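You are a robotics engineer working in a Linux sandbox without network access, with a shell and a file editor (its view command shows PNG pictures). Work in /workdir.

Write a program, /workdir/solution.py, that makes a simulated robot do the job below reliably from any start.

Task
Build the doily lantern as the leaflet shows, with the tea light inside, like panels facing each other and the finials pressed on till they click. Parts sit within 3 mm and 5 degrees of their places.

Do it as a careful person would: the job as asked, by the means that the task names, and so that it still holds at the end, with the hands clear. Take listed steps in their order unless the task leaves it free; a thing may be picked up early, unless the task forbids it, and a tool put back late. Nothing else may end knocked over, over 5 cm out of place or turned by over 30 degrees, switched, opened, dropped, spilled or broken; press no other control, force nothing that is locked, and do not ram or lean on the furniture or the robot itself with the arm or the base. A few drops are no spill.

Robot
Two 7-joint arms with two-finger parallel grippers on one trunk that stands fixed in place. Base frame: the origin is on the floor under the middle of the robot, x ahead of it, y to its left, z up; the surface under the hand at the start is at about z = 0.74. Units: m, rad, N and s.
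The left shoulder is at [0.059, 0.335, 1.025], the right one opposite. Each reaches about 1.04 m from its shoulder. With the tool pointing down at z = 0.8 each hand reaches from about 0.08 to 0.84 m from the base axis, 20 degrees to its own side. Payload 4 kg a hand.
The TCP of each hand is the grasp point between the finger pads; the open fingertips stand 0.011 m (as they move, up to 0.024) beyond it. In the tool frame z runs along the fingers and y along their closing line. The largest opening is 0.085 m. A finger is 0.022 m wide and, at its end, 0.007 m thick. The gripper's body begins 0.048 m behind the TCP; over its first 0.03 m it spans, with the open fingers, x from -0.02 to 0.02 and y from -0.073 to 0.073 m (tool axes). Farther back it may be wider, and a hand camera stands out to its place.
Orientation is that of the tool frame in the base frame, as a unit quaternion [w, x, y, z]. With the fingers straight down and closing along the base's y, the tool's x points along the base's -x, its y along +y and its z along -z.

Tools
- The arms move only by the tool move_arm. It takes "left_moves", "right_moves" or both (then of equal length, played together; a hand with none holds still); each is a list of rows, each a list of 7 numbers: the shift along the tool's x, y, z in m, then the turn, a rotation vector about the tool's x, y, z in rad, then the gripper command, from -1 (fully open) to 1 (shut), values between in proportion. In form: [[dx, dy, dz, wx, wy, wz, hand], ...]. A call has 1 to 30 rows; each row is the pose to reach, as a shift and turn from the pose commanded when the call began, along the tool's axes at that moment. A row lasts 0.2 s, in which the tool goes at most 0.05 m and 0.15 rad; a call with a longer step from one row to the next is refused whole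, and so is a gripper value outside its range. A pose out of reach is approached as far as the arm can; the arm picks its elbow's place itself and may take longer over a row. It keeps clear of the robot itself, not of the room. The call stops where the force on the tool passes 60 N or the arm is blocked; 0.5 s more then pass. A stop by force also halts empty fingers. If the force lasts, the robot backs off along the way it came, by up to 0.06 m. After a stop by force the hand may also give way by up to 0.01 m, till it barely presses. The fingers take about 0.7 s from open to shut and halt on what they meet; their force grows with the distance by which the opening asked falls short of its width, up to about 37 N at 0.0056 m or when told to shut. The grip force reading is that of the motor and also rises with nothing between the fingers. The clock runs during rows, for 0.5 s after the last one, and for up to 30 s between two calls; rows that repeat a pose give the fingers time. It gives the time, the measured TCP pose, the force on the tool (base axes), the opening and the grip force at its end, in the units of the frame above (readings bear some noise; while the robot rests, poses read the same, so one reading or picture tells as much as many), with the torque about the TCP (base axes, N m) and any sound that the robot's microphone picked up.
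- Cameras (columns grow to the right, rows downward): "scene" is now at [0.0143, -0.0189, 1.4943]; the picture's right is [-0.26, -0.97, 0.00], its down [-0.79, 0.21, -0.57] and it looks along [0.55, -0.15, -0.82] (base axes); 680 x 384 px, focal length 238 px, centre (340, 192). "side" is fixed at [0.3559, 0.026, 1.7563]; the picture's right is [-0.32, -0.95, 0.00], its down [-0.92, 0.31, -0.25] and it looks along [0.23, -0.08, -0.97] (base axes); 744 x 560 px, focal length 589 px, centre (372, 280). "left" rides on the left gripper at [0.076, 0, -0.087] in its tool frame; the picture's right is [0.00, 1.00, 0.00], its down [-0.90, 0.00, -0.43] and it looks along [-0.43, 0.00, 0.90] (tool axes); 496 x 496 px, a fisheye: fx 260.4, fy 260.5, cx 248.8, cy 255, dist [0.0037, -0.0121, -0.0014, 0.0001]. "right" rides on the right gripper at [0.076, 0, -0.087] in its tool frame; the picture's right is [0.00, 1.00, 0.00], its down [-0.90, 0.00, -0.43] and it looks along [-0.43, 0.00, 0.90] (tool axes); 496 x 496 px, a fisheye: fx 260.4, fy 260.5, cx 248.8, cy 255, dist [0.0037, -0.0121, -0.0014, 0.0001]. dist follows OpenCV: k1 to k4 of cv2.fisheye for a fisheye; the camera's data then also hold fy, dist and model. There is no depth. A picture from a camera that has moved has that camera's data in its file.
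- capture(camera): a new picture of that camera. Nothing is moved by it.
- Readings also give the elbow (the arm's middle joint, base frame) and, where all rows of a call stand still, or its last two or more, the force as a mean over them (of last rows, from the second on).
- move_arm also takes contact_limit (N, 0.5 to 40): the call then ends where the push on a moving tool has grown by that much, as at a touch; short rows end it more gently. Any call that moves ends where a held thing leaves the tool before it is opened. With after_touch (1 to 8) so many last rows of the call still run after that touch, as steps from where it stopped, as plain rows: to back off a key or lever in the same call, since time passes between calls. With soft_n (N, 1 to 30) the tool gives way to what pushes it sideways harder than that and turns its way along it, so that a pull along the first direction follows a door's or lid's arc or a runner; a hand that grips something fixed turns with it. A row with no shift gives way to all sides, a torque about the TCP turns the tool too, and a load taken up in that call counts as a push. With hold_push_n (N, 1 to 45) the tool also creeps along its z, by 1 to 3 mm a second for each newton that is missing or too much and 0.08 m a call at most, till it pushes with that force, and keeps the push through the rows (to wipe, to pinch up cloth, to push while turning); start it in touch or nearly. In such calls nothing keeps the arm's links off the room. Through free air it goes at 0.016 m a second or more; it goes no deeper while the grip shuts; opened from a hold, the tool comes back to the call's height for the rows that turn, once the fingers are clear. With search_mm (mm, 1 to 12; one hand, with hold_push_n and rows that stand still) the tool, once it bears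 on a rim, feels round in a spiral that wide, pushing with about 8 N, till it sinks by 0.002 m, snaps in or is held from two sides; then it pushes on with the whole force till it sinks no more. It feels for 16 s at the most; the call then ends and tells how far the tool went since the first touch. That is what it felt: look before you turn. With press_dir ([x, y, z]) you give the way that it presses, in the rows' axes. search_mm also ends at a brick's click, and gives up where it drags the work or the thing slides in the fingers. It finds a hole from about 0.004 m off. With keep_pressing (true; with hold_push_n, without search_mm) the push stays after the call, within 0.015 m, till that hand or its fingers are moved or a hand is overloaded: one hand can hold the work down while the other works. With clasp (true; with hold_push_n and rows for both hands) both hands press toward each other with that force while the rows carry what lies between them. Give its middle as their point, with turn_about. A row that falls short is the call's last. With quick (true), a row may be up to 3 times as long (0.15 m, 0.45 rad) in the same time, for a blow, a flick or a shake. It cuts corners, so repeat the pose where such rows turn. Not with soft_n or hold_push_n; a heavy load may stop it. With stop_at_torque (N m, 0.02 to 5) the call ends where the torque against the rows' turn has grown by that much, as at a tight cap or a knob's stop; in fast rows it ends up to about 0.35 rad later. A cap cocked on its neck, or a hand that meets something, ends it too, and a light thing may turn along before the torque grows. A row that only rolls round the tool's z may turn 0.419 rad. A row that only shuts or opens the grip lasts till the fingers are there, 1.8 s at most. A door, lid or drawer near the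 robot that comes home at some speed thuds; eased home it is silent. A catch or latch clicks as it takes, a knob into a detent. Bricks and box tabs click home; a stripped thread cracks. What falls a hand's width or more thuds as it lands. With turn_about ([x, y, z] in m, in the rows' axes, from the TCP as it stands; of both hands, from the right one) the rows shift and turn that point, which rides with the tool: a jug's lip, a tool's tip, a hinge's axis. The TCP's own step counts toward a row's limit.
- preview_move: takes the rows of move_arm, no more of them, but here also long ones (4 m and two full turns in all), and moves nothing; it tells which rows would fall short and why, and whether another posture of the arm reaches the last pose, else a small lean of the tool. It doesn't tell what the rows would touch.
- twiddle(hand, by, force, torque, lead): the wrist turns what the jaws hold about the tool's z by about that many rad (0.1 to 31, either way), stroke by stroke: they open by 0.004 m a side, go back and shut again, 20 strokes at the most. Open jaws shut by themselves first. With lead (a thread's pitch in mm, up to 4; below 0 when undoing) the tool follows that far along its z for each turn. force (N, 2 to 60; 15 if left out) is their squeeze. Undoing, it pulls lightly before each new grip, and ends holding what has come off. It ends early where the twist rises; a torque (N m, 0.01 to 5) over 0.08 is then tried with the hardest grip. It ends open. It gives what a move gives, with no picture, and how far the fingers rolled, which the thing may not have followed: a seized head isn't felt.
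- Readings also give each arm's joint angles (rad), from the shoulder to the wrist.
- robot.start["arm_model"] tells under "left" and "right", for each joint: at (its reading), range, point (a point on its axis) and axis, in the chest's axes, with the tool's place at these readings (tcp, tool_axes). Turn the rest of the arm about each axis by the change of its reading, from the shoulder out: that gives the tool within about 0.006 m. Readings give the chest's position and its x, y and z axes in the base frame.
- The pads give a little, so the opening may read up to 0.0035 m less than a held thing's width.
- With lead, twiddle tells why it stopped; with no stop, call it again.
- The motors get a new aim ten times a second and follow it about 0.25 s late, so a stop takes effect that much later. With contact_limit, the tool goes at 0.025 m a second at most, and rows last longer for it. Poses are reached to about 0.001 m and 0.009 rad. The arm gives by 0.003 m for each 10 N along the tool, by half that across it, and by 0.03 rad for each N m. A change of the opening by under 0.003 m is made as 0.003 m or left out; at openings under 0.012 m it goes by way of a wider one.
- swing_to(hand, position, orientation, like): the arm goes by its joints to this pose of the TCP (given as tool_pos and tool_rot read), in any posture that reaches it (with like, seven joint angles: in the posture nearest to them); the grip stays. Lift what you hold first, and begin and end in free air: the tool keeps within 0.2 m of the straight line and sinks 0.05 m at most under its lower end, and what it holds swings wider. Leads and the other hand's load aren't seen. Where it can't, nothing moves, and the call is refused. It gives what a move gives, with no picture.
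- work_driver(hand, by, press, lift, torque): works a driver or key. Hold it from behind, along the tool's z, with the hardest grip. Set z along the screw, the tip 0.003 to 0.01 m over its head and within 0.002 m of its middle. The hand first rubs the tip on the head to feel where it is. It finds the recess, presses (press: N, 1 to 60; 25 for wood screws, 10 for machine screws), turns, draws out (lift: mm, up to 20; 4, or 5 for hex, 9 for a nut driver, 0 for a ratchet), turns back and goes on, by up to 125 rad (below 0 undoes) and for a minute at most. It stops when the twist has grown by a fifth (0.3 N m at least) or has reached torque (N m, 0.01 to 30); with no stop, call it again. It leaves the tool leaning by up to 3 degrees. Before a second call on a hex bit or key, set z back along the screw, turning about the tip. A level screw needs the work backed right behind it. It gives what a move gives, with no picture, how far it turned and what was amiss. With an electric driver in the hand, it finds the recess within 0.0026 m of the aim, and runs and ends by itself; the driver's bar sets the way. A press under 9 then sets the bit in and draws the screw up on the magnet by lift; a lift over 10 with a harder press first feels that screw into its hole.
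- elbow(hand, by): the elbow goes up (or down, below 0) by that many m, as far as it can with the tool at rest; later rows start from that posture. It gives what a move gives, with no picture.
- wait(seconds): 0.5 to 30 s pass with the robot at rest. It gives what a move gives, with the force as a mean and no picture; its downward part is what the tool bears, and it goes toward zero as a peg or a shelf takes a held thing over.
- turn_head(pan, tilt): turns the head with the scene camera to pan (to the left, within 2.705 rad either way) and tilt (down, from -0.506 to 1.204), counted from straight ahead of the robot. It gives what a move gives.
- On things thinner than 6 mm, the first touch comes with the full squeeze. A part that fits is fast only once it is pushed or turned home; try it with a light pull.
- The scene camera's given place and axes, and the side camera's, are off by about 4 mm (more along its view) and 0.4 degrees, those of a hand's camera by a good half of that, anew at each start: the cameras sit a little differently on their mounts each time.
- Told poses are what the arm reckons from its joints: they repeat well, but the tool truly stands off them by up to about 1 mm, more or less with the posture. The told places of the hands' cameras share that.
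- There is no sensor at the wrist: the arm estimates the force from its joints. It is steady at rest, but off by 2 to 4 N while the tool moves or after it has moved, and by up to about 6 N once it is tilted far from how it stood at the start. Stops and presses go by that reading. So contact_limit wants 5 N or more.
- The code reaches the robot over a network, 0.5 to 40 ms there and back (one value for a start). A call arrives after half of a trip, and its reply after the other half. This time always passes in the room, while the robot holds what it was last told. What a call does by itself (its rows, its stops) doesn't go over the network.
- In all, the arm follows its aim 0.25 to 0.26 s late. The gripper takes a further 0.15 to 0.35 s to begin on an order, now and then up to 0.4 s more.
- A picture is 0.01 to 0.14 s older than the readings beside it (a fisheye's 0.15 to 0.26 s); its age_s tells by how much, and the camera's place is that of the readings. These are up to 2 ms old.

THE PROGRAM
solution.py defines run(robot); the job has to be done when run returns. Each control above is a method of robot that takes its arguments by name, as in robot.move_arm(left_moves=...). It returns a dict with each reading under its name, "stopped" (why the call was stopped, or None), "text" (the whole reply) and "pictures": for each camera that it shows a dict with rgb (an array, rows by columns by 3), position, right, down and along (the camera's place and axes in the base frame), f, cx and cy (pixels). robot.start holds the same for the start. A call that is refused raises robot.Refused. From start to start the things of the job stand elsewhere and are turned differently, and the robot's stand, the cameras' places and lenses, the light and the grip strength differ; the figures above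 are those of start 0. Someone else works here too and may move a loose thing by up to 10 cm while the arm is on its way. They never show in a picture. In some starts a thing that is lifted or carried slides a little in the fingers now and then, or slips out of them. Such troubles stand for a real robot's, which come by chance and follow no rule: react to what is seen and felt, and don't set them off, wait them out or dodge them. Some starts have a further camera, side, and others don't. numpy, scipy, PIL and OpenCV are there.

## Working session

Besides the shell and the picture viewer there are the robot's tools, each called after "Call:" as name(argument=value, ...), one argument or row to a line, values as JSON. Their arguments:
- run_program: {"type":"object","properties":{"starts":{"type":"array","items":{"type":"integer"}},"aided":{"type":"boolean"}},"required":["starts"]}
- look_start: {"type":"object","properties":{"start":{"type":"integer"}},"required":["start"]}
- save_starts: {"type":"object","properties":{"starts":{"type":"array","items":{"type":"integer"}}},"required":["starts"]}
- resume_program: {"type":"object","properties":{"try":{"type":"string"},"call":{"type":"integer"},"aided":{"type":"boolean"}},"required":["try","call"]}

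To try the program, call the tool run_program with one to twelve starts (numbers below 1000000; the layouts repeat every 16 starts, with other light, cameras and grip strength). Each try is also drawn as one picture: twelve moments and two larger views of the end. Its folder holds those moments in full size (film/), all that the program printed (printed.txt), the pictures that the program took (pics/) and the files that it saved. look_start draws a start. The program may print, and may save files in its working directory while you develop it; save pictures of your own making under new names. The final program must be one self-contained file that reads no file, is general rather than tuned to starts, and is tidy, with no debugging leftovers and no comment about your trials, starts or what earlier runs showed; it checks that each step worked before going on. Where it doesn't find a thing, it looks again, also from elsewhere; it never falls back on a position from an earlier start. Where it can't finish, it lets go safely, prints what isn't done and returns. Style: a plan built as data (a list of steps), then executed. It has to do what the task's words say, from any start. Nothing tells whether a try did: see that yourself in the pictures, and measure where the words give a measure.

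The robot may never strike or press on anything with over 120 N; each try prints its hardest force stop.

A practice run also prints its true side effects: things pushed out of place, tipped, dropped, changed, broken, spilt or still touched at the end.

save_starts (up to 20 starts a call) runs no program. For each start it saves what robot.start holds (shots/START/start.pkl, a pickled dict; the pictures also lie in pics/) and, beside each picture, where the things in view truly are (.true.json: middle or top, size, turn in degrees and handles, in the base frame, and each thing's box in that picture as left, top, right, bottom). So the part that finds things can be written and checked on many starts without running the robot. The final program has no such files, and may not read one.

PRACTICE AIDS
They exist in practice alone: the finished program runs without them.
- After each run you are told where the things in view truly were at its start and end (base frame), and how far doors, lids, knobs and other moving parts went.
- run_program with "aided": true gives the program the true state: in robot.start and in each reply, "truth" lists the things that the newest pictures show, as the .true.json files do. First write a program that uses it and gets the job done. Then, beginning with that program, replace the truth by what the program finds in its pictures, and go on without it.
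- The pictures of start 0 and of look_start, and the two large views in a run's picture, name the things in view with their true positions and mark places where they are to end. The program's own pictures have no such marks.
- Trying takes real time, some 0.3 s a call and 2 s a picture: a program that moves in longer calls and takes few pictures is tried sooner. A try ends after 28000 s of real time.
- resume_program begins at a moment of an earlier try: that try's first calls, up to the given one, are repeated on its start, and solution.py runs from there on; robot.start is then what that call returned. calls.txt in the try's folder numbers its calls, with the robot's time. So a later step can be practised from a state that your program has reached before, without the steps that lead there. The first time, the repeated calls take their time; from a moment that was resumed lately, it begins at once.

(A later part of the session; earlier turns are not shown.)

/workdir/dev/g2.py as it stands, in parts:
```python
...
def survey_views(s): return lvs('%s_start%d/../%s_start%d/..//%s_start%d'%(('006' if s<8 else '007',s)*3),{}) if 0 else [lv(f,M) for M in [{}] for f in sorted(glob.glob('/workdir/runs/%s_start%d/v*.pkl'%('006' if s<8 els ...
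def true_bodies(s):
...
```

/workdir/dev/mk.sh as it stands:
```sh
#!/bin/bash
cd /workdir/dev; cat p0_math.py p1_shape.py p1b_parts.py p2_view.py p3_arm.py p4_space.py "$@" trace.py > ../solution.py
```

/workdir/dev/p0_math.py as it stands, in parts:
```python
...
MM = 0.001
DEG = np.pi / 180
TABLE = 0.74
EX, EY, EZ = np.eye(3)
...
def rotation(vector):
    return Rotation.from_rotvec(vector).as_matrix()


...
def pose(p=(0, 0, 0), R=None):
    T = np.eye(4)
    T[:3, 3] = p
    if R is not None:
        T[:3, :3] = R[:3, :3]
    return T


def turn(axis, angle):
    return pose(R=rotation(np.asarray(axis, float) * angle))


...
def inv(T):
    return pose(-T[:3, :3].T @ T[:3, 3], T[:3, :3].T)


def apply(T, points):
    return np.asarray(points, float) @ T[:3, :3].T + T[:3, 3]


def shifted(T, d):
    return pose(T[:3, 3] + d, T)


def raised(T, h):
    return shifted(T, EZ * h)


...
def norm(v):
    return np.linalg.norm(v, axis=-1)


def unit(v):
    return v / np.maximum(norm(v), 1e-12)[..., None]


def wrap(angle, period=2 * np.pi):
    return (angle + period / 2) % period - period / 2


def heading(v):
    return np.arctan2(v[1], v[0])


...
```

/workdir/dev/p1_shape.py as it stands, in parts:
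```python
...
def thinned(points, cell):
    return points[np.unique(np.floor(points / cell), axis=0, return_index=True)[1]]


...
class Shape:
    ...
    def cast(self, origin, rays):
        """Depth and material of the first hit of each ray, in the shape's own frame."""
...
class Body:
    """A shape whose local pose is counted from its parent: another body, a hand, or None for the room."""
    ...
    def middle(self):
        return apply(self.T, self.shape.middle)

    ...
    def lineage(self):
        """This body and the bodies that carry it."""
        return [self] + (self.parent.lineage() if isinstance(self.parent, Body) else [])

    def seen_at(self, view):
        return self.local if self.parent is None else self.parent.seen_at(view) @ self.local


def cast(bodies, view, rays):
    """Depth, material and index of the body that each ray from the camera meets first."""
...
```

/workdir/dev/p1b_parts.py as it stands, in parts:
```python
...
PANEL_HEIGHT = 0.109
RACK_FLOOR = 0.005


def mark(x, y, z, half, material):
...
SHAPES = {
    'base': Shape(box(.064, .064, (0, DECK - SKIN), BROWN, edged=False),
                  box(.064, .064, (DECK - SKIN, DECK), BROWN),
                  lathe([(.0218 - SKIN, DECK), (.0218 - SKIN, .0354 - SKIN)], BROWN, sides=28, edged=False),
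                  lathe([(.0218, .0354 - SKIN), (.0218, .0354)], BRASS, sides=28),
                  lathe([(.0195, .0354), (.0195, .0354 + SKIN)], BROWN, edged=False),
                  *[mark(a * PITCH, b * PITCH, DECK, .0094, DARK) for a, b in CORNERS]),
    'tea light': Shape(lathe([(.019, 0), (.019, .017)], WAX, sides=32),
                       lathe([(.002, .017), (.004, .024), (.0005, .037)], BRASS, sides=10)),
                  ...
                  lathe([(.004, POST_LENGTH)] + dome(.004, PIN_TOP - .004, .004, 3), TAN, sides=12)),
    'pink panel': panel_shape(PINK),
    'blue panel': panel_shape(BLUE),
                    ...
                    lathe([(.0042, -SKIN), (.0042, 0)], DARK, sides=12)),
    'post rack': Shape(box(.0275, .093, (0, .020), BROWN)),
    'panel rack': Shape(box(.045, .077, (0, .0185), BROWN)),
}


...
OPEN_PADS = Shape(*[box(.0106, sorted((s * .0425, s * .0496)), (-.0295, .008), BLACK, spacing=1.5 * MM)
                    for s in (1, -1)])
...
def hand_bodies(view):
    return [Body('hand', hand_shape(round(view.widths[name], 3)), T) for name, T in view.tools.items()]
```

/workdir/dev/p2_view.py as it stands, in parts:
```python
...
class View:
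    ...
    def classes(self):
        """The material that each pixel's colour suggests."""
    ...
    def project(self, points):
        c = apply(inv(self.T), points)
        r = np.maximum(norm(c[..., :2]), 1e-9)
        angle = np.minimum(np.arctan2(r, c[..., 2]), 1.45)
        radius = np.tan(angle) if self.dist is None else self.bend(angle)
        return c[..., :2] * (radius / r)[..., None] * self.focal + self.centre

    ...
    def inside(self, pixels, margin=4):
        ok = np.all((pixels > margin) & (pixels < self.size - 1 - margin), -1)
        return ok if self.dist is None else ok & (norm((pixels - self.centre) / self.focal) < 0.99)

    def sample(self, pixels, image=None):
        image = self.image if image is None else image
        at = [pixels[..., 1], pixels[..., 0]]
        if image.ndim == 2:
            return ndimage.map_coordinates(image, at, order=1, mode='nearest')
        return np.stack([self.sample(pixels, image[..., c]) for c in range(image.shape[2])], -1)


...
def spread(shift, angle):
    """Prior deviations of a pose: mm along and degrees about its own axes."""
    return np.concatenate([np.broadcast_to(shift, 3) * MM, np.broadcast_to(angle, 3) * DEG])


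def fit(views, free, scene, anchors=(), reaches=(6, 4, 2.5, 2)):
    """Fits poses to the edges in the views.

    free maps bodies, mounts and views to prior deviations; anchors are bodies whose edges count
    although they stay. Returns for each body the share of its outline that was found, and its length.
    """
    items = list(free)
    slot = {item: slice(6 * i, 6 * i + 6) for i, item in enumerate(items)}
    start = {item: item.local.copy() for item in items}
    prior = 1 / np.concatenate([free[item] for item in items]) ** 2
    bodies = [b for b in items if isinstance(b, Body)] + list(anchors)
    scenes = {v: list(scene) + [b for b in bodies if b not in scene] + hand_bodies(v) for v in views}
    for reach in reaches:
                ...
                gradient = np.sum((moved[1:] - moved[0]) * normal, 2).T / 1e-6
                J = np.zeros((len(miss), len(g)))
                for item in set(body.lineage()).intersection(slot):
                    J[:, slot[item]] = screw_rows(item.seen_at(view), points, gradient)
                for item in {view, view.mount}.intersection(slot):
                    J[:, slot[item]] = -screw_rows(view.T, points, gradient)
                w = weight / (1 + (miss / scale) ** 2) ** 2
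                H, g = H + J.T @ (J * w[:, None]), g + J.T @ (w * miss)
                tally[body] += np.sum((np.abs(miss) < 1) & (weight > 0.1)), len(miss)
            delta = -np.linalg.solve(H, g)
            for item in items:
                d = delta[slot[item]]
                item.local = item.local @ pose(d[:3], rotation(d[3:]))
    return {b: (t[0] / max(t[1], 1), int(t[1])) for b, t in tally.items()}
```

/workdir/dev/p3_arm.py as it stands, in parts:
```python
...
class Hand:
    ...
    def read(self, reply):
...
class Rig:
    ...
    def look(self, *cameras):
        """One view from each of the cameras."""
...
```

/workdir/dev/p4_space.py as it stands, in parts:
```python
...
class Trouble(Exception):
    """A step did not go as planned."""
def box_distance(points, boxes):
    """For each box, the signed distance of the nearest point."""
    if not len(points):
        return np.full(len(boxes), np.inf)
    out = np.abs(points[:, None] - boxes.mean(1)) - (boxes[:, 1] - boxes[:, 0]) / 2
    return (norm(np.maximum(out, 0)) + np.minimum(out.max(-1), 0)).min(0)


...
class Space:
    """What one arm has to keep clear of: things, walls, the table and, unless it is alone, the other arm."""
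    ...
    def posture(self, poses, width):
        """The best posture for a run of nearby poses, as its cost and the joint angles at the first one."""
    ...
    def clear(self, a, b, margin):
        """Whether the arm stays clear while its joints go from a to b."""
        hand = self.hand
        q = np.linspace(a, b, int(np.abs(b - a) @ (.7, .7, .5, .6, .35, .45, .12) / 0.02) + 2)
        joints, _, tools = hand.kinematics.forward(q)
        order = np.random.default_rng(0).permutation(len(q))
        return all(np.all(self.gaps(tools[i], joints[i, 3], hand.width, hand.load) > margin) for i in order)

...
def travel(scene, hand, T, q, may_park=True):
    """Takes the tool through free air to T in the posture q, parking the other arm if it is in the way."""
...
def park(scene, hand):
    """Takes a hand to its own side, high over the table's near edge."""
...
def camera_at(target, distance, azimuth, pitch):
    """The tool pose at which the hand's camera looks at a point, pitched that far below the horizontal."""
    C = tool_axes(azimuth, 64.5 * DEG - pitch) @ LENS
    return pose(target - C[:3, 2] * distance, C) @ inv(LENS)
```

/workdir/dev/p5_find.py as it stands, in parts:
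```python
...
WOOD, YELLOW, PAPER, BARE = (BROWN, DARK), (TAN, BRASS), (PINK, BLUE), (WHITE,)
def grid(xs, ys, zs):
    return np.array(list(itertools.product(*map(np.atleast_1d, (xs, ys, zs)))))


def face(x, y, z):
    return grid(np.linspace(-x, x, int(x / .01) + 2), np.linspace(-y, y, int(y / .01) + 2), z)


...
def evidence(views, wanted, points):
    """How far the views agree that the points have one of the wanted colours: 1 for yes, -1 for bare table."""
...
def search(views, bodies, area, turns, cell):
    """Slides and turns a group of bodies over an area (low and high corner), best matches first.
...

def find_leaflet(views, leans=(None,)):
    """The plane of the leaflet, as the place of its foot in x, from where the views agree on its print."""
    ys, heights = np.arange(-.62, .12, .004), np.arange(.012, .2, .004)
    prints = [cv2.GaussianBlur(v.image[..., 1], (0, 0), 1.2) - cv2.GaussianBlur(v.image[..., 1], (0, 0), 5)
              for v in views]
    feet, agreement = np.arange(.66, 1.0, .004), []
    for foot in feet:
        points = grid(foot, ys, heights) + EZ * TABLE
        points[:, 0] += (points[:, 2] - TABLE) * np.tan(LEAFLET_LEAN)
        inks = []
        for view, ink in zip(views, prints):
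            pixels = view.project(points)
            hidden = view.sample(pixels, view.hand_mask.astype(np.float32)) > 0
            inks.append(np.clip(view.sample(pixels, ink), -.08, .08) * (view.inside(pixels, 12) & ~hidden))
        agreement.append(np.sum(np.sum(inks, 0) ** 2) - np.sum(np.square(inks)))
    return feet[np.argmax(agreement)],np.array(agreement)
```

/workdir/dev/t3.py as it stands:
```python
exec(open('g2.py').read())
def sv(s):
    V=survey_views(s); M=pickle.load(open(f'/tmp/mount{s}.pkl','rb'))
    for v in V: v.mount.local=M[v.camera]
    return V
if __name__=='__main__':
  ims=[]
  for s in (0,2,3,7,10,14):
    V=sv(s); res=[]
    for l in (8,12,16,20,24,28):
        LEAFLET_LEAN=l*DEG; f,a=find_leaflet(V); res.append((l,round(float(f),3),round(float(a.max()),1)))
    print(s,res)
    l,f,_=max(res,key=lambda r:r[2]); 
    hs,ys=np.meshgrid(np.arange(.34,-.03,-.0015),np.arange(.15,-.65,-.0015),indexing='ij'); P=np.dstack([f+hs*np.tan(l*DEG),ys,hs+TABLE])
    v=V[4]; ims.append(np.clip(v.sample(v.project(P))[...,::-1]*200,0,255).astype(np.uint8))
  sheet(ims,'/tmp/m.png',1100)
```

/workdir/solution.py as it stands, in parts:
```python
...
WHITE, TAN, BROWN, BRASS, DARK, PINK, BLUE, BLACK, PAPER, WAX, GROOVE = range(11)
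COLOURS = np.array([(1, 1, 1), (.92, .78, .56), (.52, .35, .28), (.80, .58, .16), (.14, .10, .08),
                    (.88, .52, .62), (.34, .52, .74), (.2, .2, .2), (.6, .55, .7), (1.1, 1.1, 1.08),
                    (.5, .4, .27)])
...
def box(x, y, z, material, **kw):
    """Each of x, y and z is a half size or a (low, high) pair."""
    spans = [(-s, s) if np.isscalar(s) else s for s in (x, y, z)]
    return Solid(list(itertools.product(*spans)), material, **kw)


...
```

```bash
cd /workdir/dev; python - <<'E'
s=open('p5_find.py').read()
a=s.index('def find_leaflet')
s=s[:a]+'''def find_leaflet(views, nearest):
    """The leaflet's pose: that of the leaning plane on which the views agree best about its print."""
    feet, ys, heights = np.arange(nearest, nearest + .25, .005), np.arange(-.70, .20, .005), np.arange(.015, .2, .005)
    points = grid(feet, ys, heights).reshape(len(feet), len(ys), -1, 3)
    points[..., 0] += points[..., 2] * np.tan(LEAFLET_LEAN)
    inks = []
    for view in views:
        ink = cv2.GaussianBlur(view.image[..., 1], (0, 0), 1.2) - cv2.GaussianBlur(view.image[..., 1], (0, 0), 5)
        pixels = view.project(points + EZ * TABLE)
        inks.append(view.sample(pixels, np.clip(ink, -.08, .08) * ~view.hand_mask) * view.inside(pixels, 12))
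    agreement = (np.sum(inks, 0) ** 2 - np.sum(np.square(inks), 0)).sum(2)
    agreement = ndimage.uniform_filter1d(agreement, int(.38 / .005), axis=1, mode='constant')
    i, j = np.unravel_index(agreement.argmax(), agreement.shape)
    return pose((feet[i], ys[j], TABLE)) @ turn(EY, LEAFLET_LEAN)


def table_edge(views):
    """How far the table goes to the right."""
    ys = np.arange(-.45, -.95, -.005)
    bare = evidence(views, BARE, grid(np.arange(.36, .74, .02), ys, TABLE)).reshape(-1, len(ys))
    return ys[np.argmax(np.cumsum(np.percentile(bare, 70, axis=0) - 0.3))]


def visible(view, scene, points):
    """Which of these points on a surface the view shows."""
    eye, flat = view.T[:3, 3], points.reshape(-1, 3)
    depth = cast(list(scene) + hand_bodies(view), view, unit(flat - eye))[0]
    return ((depth > norm(flat - eye) - 3 * MM) & view.inside(view.project(flat))).reshape(points.shape[:-1])


def groove_turn(views, post, scene):
    """The quarter turns that bring a post's x and y axes onto its grooved faces, and how sure that is."""
    across = np.array([-6.2, -1.4, -.7, 0, .7, 1.4, 6.2]) * MM
    darkness = np.zeros(4)
    for k, view in itertools.product(range(4), views):
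        T = post.seen_at(view) @ turn(EZ, k * np.pi / 2)
        points = apply(T, grid(.009, across, np.arange(.04, .125, .008))).reshape(len(across), -1, 3)
        rows = visible(view, scene, points).all(0)
        pixels = view.project(points[:, rows])
        if rows.sum() > 2 and T[:3, 0] @ unit(view.T[:3, 3] - points.mean((0, 1))) > 0.15:
            light = view.sample(pixels).sum(-1).mean(1)
            width = norm(pixels[0] - pixels[-1]).mean()
            contrast = 1 - light[1:-1].min() / light[[0, -1]].mean()
            weight = np.clip(width / 4 - 1, 0, 1.5) * rows.mean()
            darkness[k] += weight * np.clip(contrast / 0.07 - 1, -1, 1)
            DBG.append((post,k,width,contrast,rows.mean()))
    scores = darkness + np.roll(darkness, -1) - darkness.sum() / 2
    return int(scores.argmax()), np.diff(np.sort(scores))[-1]


def paper_colour(views, panel, scene):
    votes = np.zeros(len(COLOURS))
    for view in views:
        points = apply(panel.seen_at(view), grid((-.026, -.02, .02, .026), (-.0017, .0017), (.03, .06, .085, .093)))
        column, row = view.project(points[visible(view, scene, points)]).round().astype(int).T
        votes += np.bincount(view.classes[row, column], minlength=len(COLOURS))
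    return 'pink panel' if votes[PINK] > votes[BLUE] else 'blue panel'


'''
open('p5_find.py','w').write(s)
s=open('p1b_parts.py').read()
s=s.replace("""    'panel rack': Shape(box(.045, .077, (0, .0185), BROWN)),
""","""    'panel rack': Shape(box(.045, .077, (0, .0185), BROWN)),
    'leaflet': Shape(box((-.002, .002), .25, (0, .31), WHITE, edged=False)),
""").replace("RACK_FLOOR = 0.005\n","RACK_FLOOR = 0.005\nLEAFLET_LEAN = 30 * DEG\n")
open('p1b_parts.py','w').write(s)
s=open('p2_view.py').read()
s=s.replace("tally[body] += np.sum((np.abs(miss) < 1) & (weight > 0.1)), len(miss)","tally[body] += np.sum((weight > 0.1) / (1 + miss ** 4)), len(miss)")
s=s.replace("""    return {b: (t[0] / max(t[1], 1), int(t[1])) for b, t in tally.items()}""","""    return {b: t[0] / max(t[1], 8) for b, t in tally.items()}""").replace("Returns for each body the share of its outline that was found, and its length.","Returns for each body the share of its outline that was found.")
open('p2_view.py','w').write(s)
E
cat > p6_scene.py <<'E'
# ---------------------------------------------------------------- what is on the table

SURVEY = [('left', (.44, .04, 1.12), 50, 52), ('left', (.44, .04, 1.12), 0, 52), ('left', (.58, .16, 1.13), -110, 60),
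          ('left', (.44, .34, 1.12), -30, 50), ('right', (.56, -.16, 1.12), -70, 58),
          ('right', (.57, -.30, 1.12), -15, 60), ('right', (.43, -.38, 1.11), 25, 54),
          ('right', (.54, -.12, 1.12), 90, 52)]
SECOND_SURVEY = [('left', (.36, .20, 1.10), 10, 45), ('left', (.52, -.05, 1.10), -40, 58),
                 ('left', (.62, .30, 1.10), -70, 50), ('right', (.36, -.15, 1.10), -25, 45),
                 ('right', (.62, -.36, 1.10), 40, 60), ('right', (.62, -.10, 1.10), 60, 56)]
WORK_AREA = np.array([(.28, -.66), (.90, .42)])
ON_TABLE = spread((5, 5, .2), (.05, .05, 3))
LYING = turn(EY, np.pi / 2)
LEAST_SCORE = {'post rack': .5, 'panel rack': .25, 'base': .45, 'roof': .62, 'finial': .62, 'tea light': .7}
DBG=[]

def part(name, local, parent=None):
    return Body(name, SHAPES[name], local, parent)


def level_spread(body, shift=5, angle=3):
    """Prior deviations of a body that may slide and turn on a level face."""
    up = np.abs(body.T[2, :3]) > 0.7
    return spread(np.where(up, .25, shift), np.where(up, angle, .1))


def walls(far, right):
    """The planes that bound the arms' room: one leaning back from the table at far, one upright at right."""
    back = -rotation(EY * LEAFLET_LEAN)[:, 0]
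    return np.array([[*back, -back @ (far, 0, TABLE)], [0, 1, 0, -right]])


class Scene:
    """The things on the table, as far as they have been seen."""

    def __init__(self, rig):
        self.rig, self.walls = rig, walls(.74, -.58)
        lid = Shape(box((.33, .90), (-.55, .50), (.929, .930), WHITE, edged=False))
        lid.skin = thinned(lid.skin, .025)
        self.bodies = self.unknown = [Body('unseen things', lid, np.eye(4))]

    def named(self, *names):
        return [b for b in self.bodies if b.name in names]

    def riders(self, body):
        return [b for b in self.bodies if body in b.lineage()[1:]]

    def look_from(self, hand, T):
        q = Space(self, hand, alone=True).posture([T], hand.width)[1]
        if q is None:
            return []
        travel(self, hand, T, q)
        return self.rig.look(hand.name)

    def look_around(self, places):
        views = []
        for name, lens, azimuth, pitch in places:
            hand = self.rig.hands[name]
            park(self, hand.other)
            views += self.look_from(hand, camera_at(np.array(lens), 0, azimuth * DEG, pitch * DEG))
        return views

    def survey(self):
        """Finds the whole kit, and how the hands' cameras sit."""
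        views = self.look_around(SURVEY)
        try:
            self.identify(views)
        except Trouble:
            self.bodies = self.unknown
            self.identify(views + self.look_around(SECOND_SURVEY))
        self.read_grooves(views)

    def is_free(self, body, T):
        """Whether a body at T would stand clear of the other things."""
        others = [b for b in self.bodies if body not in b.lineage() and not b.held]
        points = np.vstack([apply(b.T, b.shape.skin) for b in others] + [np.zeros((0, 3))])
        behind = [apply(inv(b.T), T[:3, 3]) for b in self.named('leaflet')]
        return (box_distance(apply(inv(T), points), body.shape.boxes).min() > -3 * MM
                and not any(x > 0 and abs(y) < .25 for x, y, _ in behind))

    def locate(self, views, body, area):
        """Looks for a body, with what it carries, anywhere in an area; says whether it was found."""
        group, small = [body] + self.riders(body), body.shape.radius < 0.04
        period = {'base': 90, 'roof': 90, 'tea light': 1}.get(body.name, 180) if len(group) == 1 else 360
        turns = np.arange(0, period, 30 if small else 6) * DEG
        for score, motion in itertools.islice(search(views, group, area, turns, .003 if small else .005), 12):
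            if score > LEAST_SCORE[body.name] and self.is_free(body, motion @ body.T):
                body.put(motion @ body.T)
                near = body.middle[:2] + np.array([[-.012], [.012]])
                body.put(next(search(views, group, near, np.arange(-6, 7, 2) * DEG, .002))[1] @ body.T)
                return True
        return False

    def add(self, views, name, T, area=WORK_AREA, contents=()):
        body = part(name, raised(T, TABLE))
        self.bodies = self.bodies + [body] + [part(n, local, body) for n, local in contents]
        if not self.locate(views, body, area):
            raise Trouble(f'the {name} was not found')
        return body

    def calibrate(self, views, free, anchors=(), reaches=(6, 4, 2.5)):
        hands = self.rig.hands.values()
        pads = [Body('pads', OPEN_PADS, np.eye(4), hand) for hand in hands]
        cameras = {**{h.mount: spread(2.5, .35) for h in hands}, **{v: spread(.3, .04) for v in views}}
        return fit(views, {**free, **cameras}, self.bodies, pads + list(anchors), reaches)

    def identify(self, views):
        self.bodies, upright = [], np.eye(4)
        self.base, self.roof = self.add(views, 'base', upright), self.add(views, 'roof', upright)
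        self.calibrate(views, {b: ON_TABLE for b in self.bodies})
        post_rack = self.add(views, 'post rack', upright,
                             contents=[('post', pose((0, .048 * k, RACK_FLOOR))) for k in np.arange(4) - 1.5])
        panel_rack = self.add(views, 'panel rack', upright,
                              contents=[('pink panel', pose((0, .038 * k, RACK_FLOOR))) for k in np.arange(4) - 1.5])
        self.posts, self.panels = self.riders(post_rack), self.riders(panel_rack)
        free = {b: ON_TABLE for b in self.bodies if b.parent is None}
        self.calibrate(views, free, self.posts)
        for panel in self.panels:
            panel.name = paper_colour(views, panel, self.bodies)
            panel.shape = SHAPES[panel.name]
            self.best_fit(views, panel, [panel.T @ turn(EX, a * DEG) for a in (-3.5, 3.5)],
                          spread((1, .7, .3), (1, .2, 1)), (4, 2.5, 2))
        if sum(p.name == 'pink panel' for p in self.panels) != 2:
            raise Trouble('the colours of the panels could not be told apart')
        free.update({b: spread((.7, .7, .3), (.2, .2, 1)) for b in self.posts})
        free.update({b: spread((1, 1, .3), (1, .2, 1)) for b in self.panels})
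        self.calibrate(views, free, reaches=(2.5, 2))
        farthest = {b: apply(b.T, b.shape.corners)[:, 0].max() for b in self.bodies}
        leaflet = part('leaflet', find_leaflet(views, max(.68, farthest[self.roof] - .03)))
        self.bodies.append(leaflet)
        self.walls = walls(max(leaflet.T[0, 3], *farthest.values()) + .04, table_edge(views))
        area = np.array([WORK_AREA[0], (WORK_AREA[1, 0], max(post_rack.T[1, 3], panel_rack.T[1, 3]) + .06)])
        self.finials = [self.add(views, 'finial', raised(LYING, .0079), area) for _ in range(4)]
        self.tea = self.add(views, 'tea light', upright, area)
        for body in self.finials:
            self.orient(views, body)
        fit(views, {self.tea: ON_TABLE}, self.bodies, reaches=(3, 2))

    def best_fit(self, views, body, poses, deviations, reaches=(5, 3, 2)):
        """Fits a body from each of these poses and keeps the best; returns the shares of outline found."""
        results = []
        for T in poses:
            body.put(T, body.parent)
            results.append((fit(views, {body: deviations}, self.bodies, reaches=reaches)[body], body.local))
        body.local = max(results, key=lambda r: r[0])[1]
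        return [share for share, _ in results]

    def orient(self, views, body, count=6):
        """Finds which way round a small lying body points."""
        spins = [shifted(turn(EZ, a) @ shifted(body.T, -body.middle), body.middle)
                 for a in np.arange(count) * 2 * np.pi / count]
        shares = self.best_fit(views, body, spins, level_spread(body, 3, 25), (3, 2, 1.5))
        DBG.append((body,shares))
        return max(shares)

    def read_grooves(self, views):
        pass


E
cat > t4.py <<'E'
exec(open('t3.py').read().split("if __name__")[0])
class FR:
    def __init__(s,V):
        s.hands={}
        for v in V: h=s.hands.setdefault(v.camera,FH(v.camera)); h.mount=v.mount
R={};G=[]
for s in map(int,sys.argv[1:]):
    B=true_bodies(s); V=survey_views(s); t=time.time(); sc=Scene(FR(V)); DBG.clear()
    sc.identify(V); out='%2d leaf %s wall %.2f'%(s,sc.named('leaflet')[0].T[:2,3].round(3),-sc.walls[1,3])
    for b in sc.bodies:
        if b.name=='leaflet': continue
        tb=min((x for x in B if x.name==b.name),key=lambda x:norm(x.middle-b.middle)); e=(b.middle-tb.middle)*1000
        R.setdefault(b.name,[]).append(np.r_[e,norm(b.T[:3,2]-tb.T[:3,2])/DEG])
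        if norm(e)>3: out+=' %s %s'%(b.name,e.round(1))
        if b.name=='finial': out+=' f%d'%round(wrap(heading(b.T[:,2])-heading(tb.T[:,2]))/DEG)
        if b.name=='post':
            DBG.clear(); k,c=groove_turn(V,b,sc.bodies); ok=abs(wrap(heading(b.T[:,0])+k*np.pi/2-heading(tb.T[:,0])))<.5; out+=' p%s%.1f'%('+' if ok else 'X',c)
            for _,k,w,c,r in DBG: G.append((round(wrap(heading(b.T[:,0])+k*np.pi/2-heading(tb.T[:,0]))/DEG/90)%4<2,w,c,r))
    print(out,'%.1fs'%(time.time()-t))
for n,e in R.items(): e=np.array(e); print(n,'mean',e.mean(0).round(2),'std',e.std(0).round(2),'max',abs(e).max(0).round(1))
G=np.array(G)
for lo,hi in((3,5),(5,7),(7,9),(9,30)):
    m=(G[:,1]>lo)&(G[:,1]<hi); print(lo,hi,[np.percentile(G[m&(G[:,0]==g),2],[0,10,50,90,100]).round(2) for g in(0,1) if (m&(G[:,0]==g)).any()])
E
(python t4.py 0 1 2 3 4 5 6 7 >/tmp/a 2>&1 & python t4.py 8 9 10 11 12 13 14 15 > /tmp/b 2>&1; wait; cat /tmp/a /tmp/b)
```

```text
 0 leaf [ 0.775 -0.235] wall -0.68 p+2.2 p+0.3 p+0.2 pX0.8 f0 f-4 f4 f-1 12.2s
 1 leaf [ 0.813 -0.225] wall -0.68 p+0.1 p+0.4 pX0.1 p+1.3 f-1 f15 f1 f1 11.7s
 2 leaf [ 0.828 -0.185] wall -0.63 p+1.0 p+0.0 p+0.3 p+0.3 f0 f-2 f-1 f-1 11.6s
 3 leaf [ 0.831 -0.235] wall -0.68 p+0.5 p+0.4 p+0.7 p+1.0 f-3 f-4 f-15 finial [-0.8 -3.9  0. ] f-158 12.1s
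 4 leaf [ 0.78  -0.185] wall -0.63 p+0.9 p+0.8 p+0.6 p+0.4 f-2 f-170 f1 f-1 12.1s
 5 leaf [ 0.755 -0.125] wall -0.58 p+1.8 p+0.3 p+0.4 p+0.5 f2 f14 f-1 f2 10.2s
 6 leaf [ 0.774 -0.285] wall -0.73 pX0.1 p+0.1 p+0.2 p+2.0 f15 f-3 f-1 f0 11.5s
 7 leaf [ 0.756 -0.225] wall -0.58 p+1.0 p+1.6 p+2.2 p+1.4 f17 f2 f-2 f-1 10.1s
base mean [-0.3  -0.16  0.24  0.03] std [0.53 0.41 0.13 0.02] max [1.1 0.8 0.5 0.1]
roof mean [-0.13 -0.61  0.58  0.06] std [1.09 0.38 0.3  0.03] max [2.5 1.  1.  0.1]
post rack mean [-0.38 -0.13  0.07  0.04] std [0.43 0.62 0.12 0.01] max [1.1 1.  0.3 0.1]
post mean [ 0.04 -0.1   0.08  0.09] std [0.52 0.57 0.12 0.03] max [1.3 1.3 0.4 0.1]
panel rack mean [-0.09 -0.48  0.14  0.01] std [0.53 0.49 0.07 0.  ] max [0.9 1.4 0.3 0. ]
pink panel mean [-0.25  0.04  0.46  0.25] std [0.56 0.52 0.26 0.12] max [1.  1.  1.  0.5]
blue panel mean [-0.38 -0.19  0.67  0.17] std [0.46 0.61 0.2  0.08] max [1.2 1.6 1.1 0.4]
finial mean [-0.23 -0.45  0.03 10.68] std [ 0.74  0.9   0.05 26.95] max [  1.7   3.9   0.2 114.1]
tea light mean [-0.36 -0.63  0.02  0.  ] std [0.51 0.68 0.05 0.  ] max [1.2 2.1 0.1 0. ]
3 5 [array([-0.12, -0.05,  0.08,  0.2 ,  0.26]), array([-0.05,  0.02,  0.13,  0.23,  0.44])]
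5 7 [array([-0.11, -0.04,  0.01,  0.13,  0.25]), array([-0.04,  0.02,  0.21,  0.4 ,  0.48])]
7 9 [array([-0.02, -0.01,  0.02,  0.04,  0.1 ]), array([0.19, 0.25, 0.43, 0.52, 0.58])]
9 30 [array([-0.03, -0.02,  0.01,  0.05,  0.09]), array([0.33, 0.39, 0.47, 0.57, 0.59])]
 8 leaf [ 0.779 -0.185] wall -0.63 p+0.4 p+0.3 p+1.5 p+1.9 f1 f-3 f-7 f0 12.5s
 9 leaf [ 0.83 -0.23] wall -0.68 pX0.1 p+0.7 p+0.2 p+1.8 f0 f5 f0 f-1 12.0s
10 leaf [ 0.874 -0.2  ] wall -0.68 pX0.6 p+0.5 p+0.3 p+0.7 f0 f0 f6 f7 11.7s
11 leaf [ 0.83  -0.235] wall -0.68 p+1.1 p+1.4 p+0.5 p+1.7 f-2 f-1 f7 f2 11.5s
12 leaf [ 0.805 -0.175] wall -0.68 p+0.8 p+0.6 p+0.4 p+1.6 f-1 f-8 f0 f-4 12.2s
13 leaf [ 0.797 -0.19 ] wall -0.63 p+0.8 p+1.3 p+1.4 p+0.4 f-2 f-2 f2 f20 10.3s
14 leaf [ 0.808 -0.29 ] wall -0.78 p+1.8 p+0.9 p+1.4 p+0.2 f4 f-5 f1 f0 11.6s
15 leaf [ 0.806 -0.15 ] wall -0.58 p+0.5 p+0.5 p+1.3 p+1.1 f-2 f14 f-1 f-2 10.3s
base mean [-0.29 -0.11  0.2   0.02] std [0.39 0.39 0.14 0.01] max [0.9 0.7 0.4 0.1]
roof mean [-0.47 -0.2   0.59  0.08] std [0.66 0.45 0.14 0.01] max [1.4 1.1 0.8 0.1]
post rack mean [-0.26 -0.06  0.02  0.04] std [0.48 0.38 0.14 0.02] max [1.1 0.8 0.2 0.1]
post mean [ 0.15 -0.03  0.04  0.09] std [0.61 0.49 0.15 0.04] max [1.5 1.1 0.3 0.2]
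panel rack mean [ 0.03 -0.37  0.14  0.01] std [0.49 0.31 0.1  0.  ] max [1.  0.7 0.3 0. ]
blue panel mean [-0.46 -0.03  0.67  0.21] std [0.59 0.44 0.19 0.11] max [1.3 0.8 1.1 0.4]
pink panel mean [-0.27 -0.    0.49  0.28] std [0.57 0.36 0.26 0.11] max [1.5 0.8 0.9 0.5]
finial mean [-0.33 -0.28  0.06  3.48] std [0.62 0.43 0.06 4.25] max [ 1.7  1.1  0.2 19.5]
tea light mean [-0.42 -0.18  0.04  0.  ] std [0.85 0.38 0.05 0.  ] max [1.7 0.8 0.1 0. ]
3 5 [array([-0.09, -0.06,  0.05,  0.18,  0.24]), array([0.14, 0.15, 0.17, 0.2 , 0.2 ])]
5 7 [array([-0.08, -0.04,  0.04,  0.17,  0.22]), array([-0.07,  0.11,  0.31,  0.46,  0.66])]
7 9 [array([-0.03, -0.02,  0.  ,  0.03,  0.07]), array([0.1 , 0.19, 0.37, 0.53, 0.59])]
9 30 [array([-0.02, -0.02,  0.02,  0.04,  0.1 ]), array([0.4 , 0.44, 0.52, 0.63, 0.68])]
```

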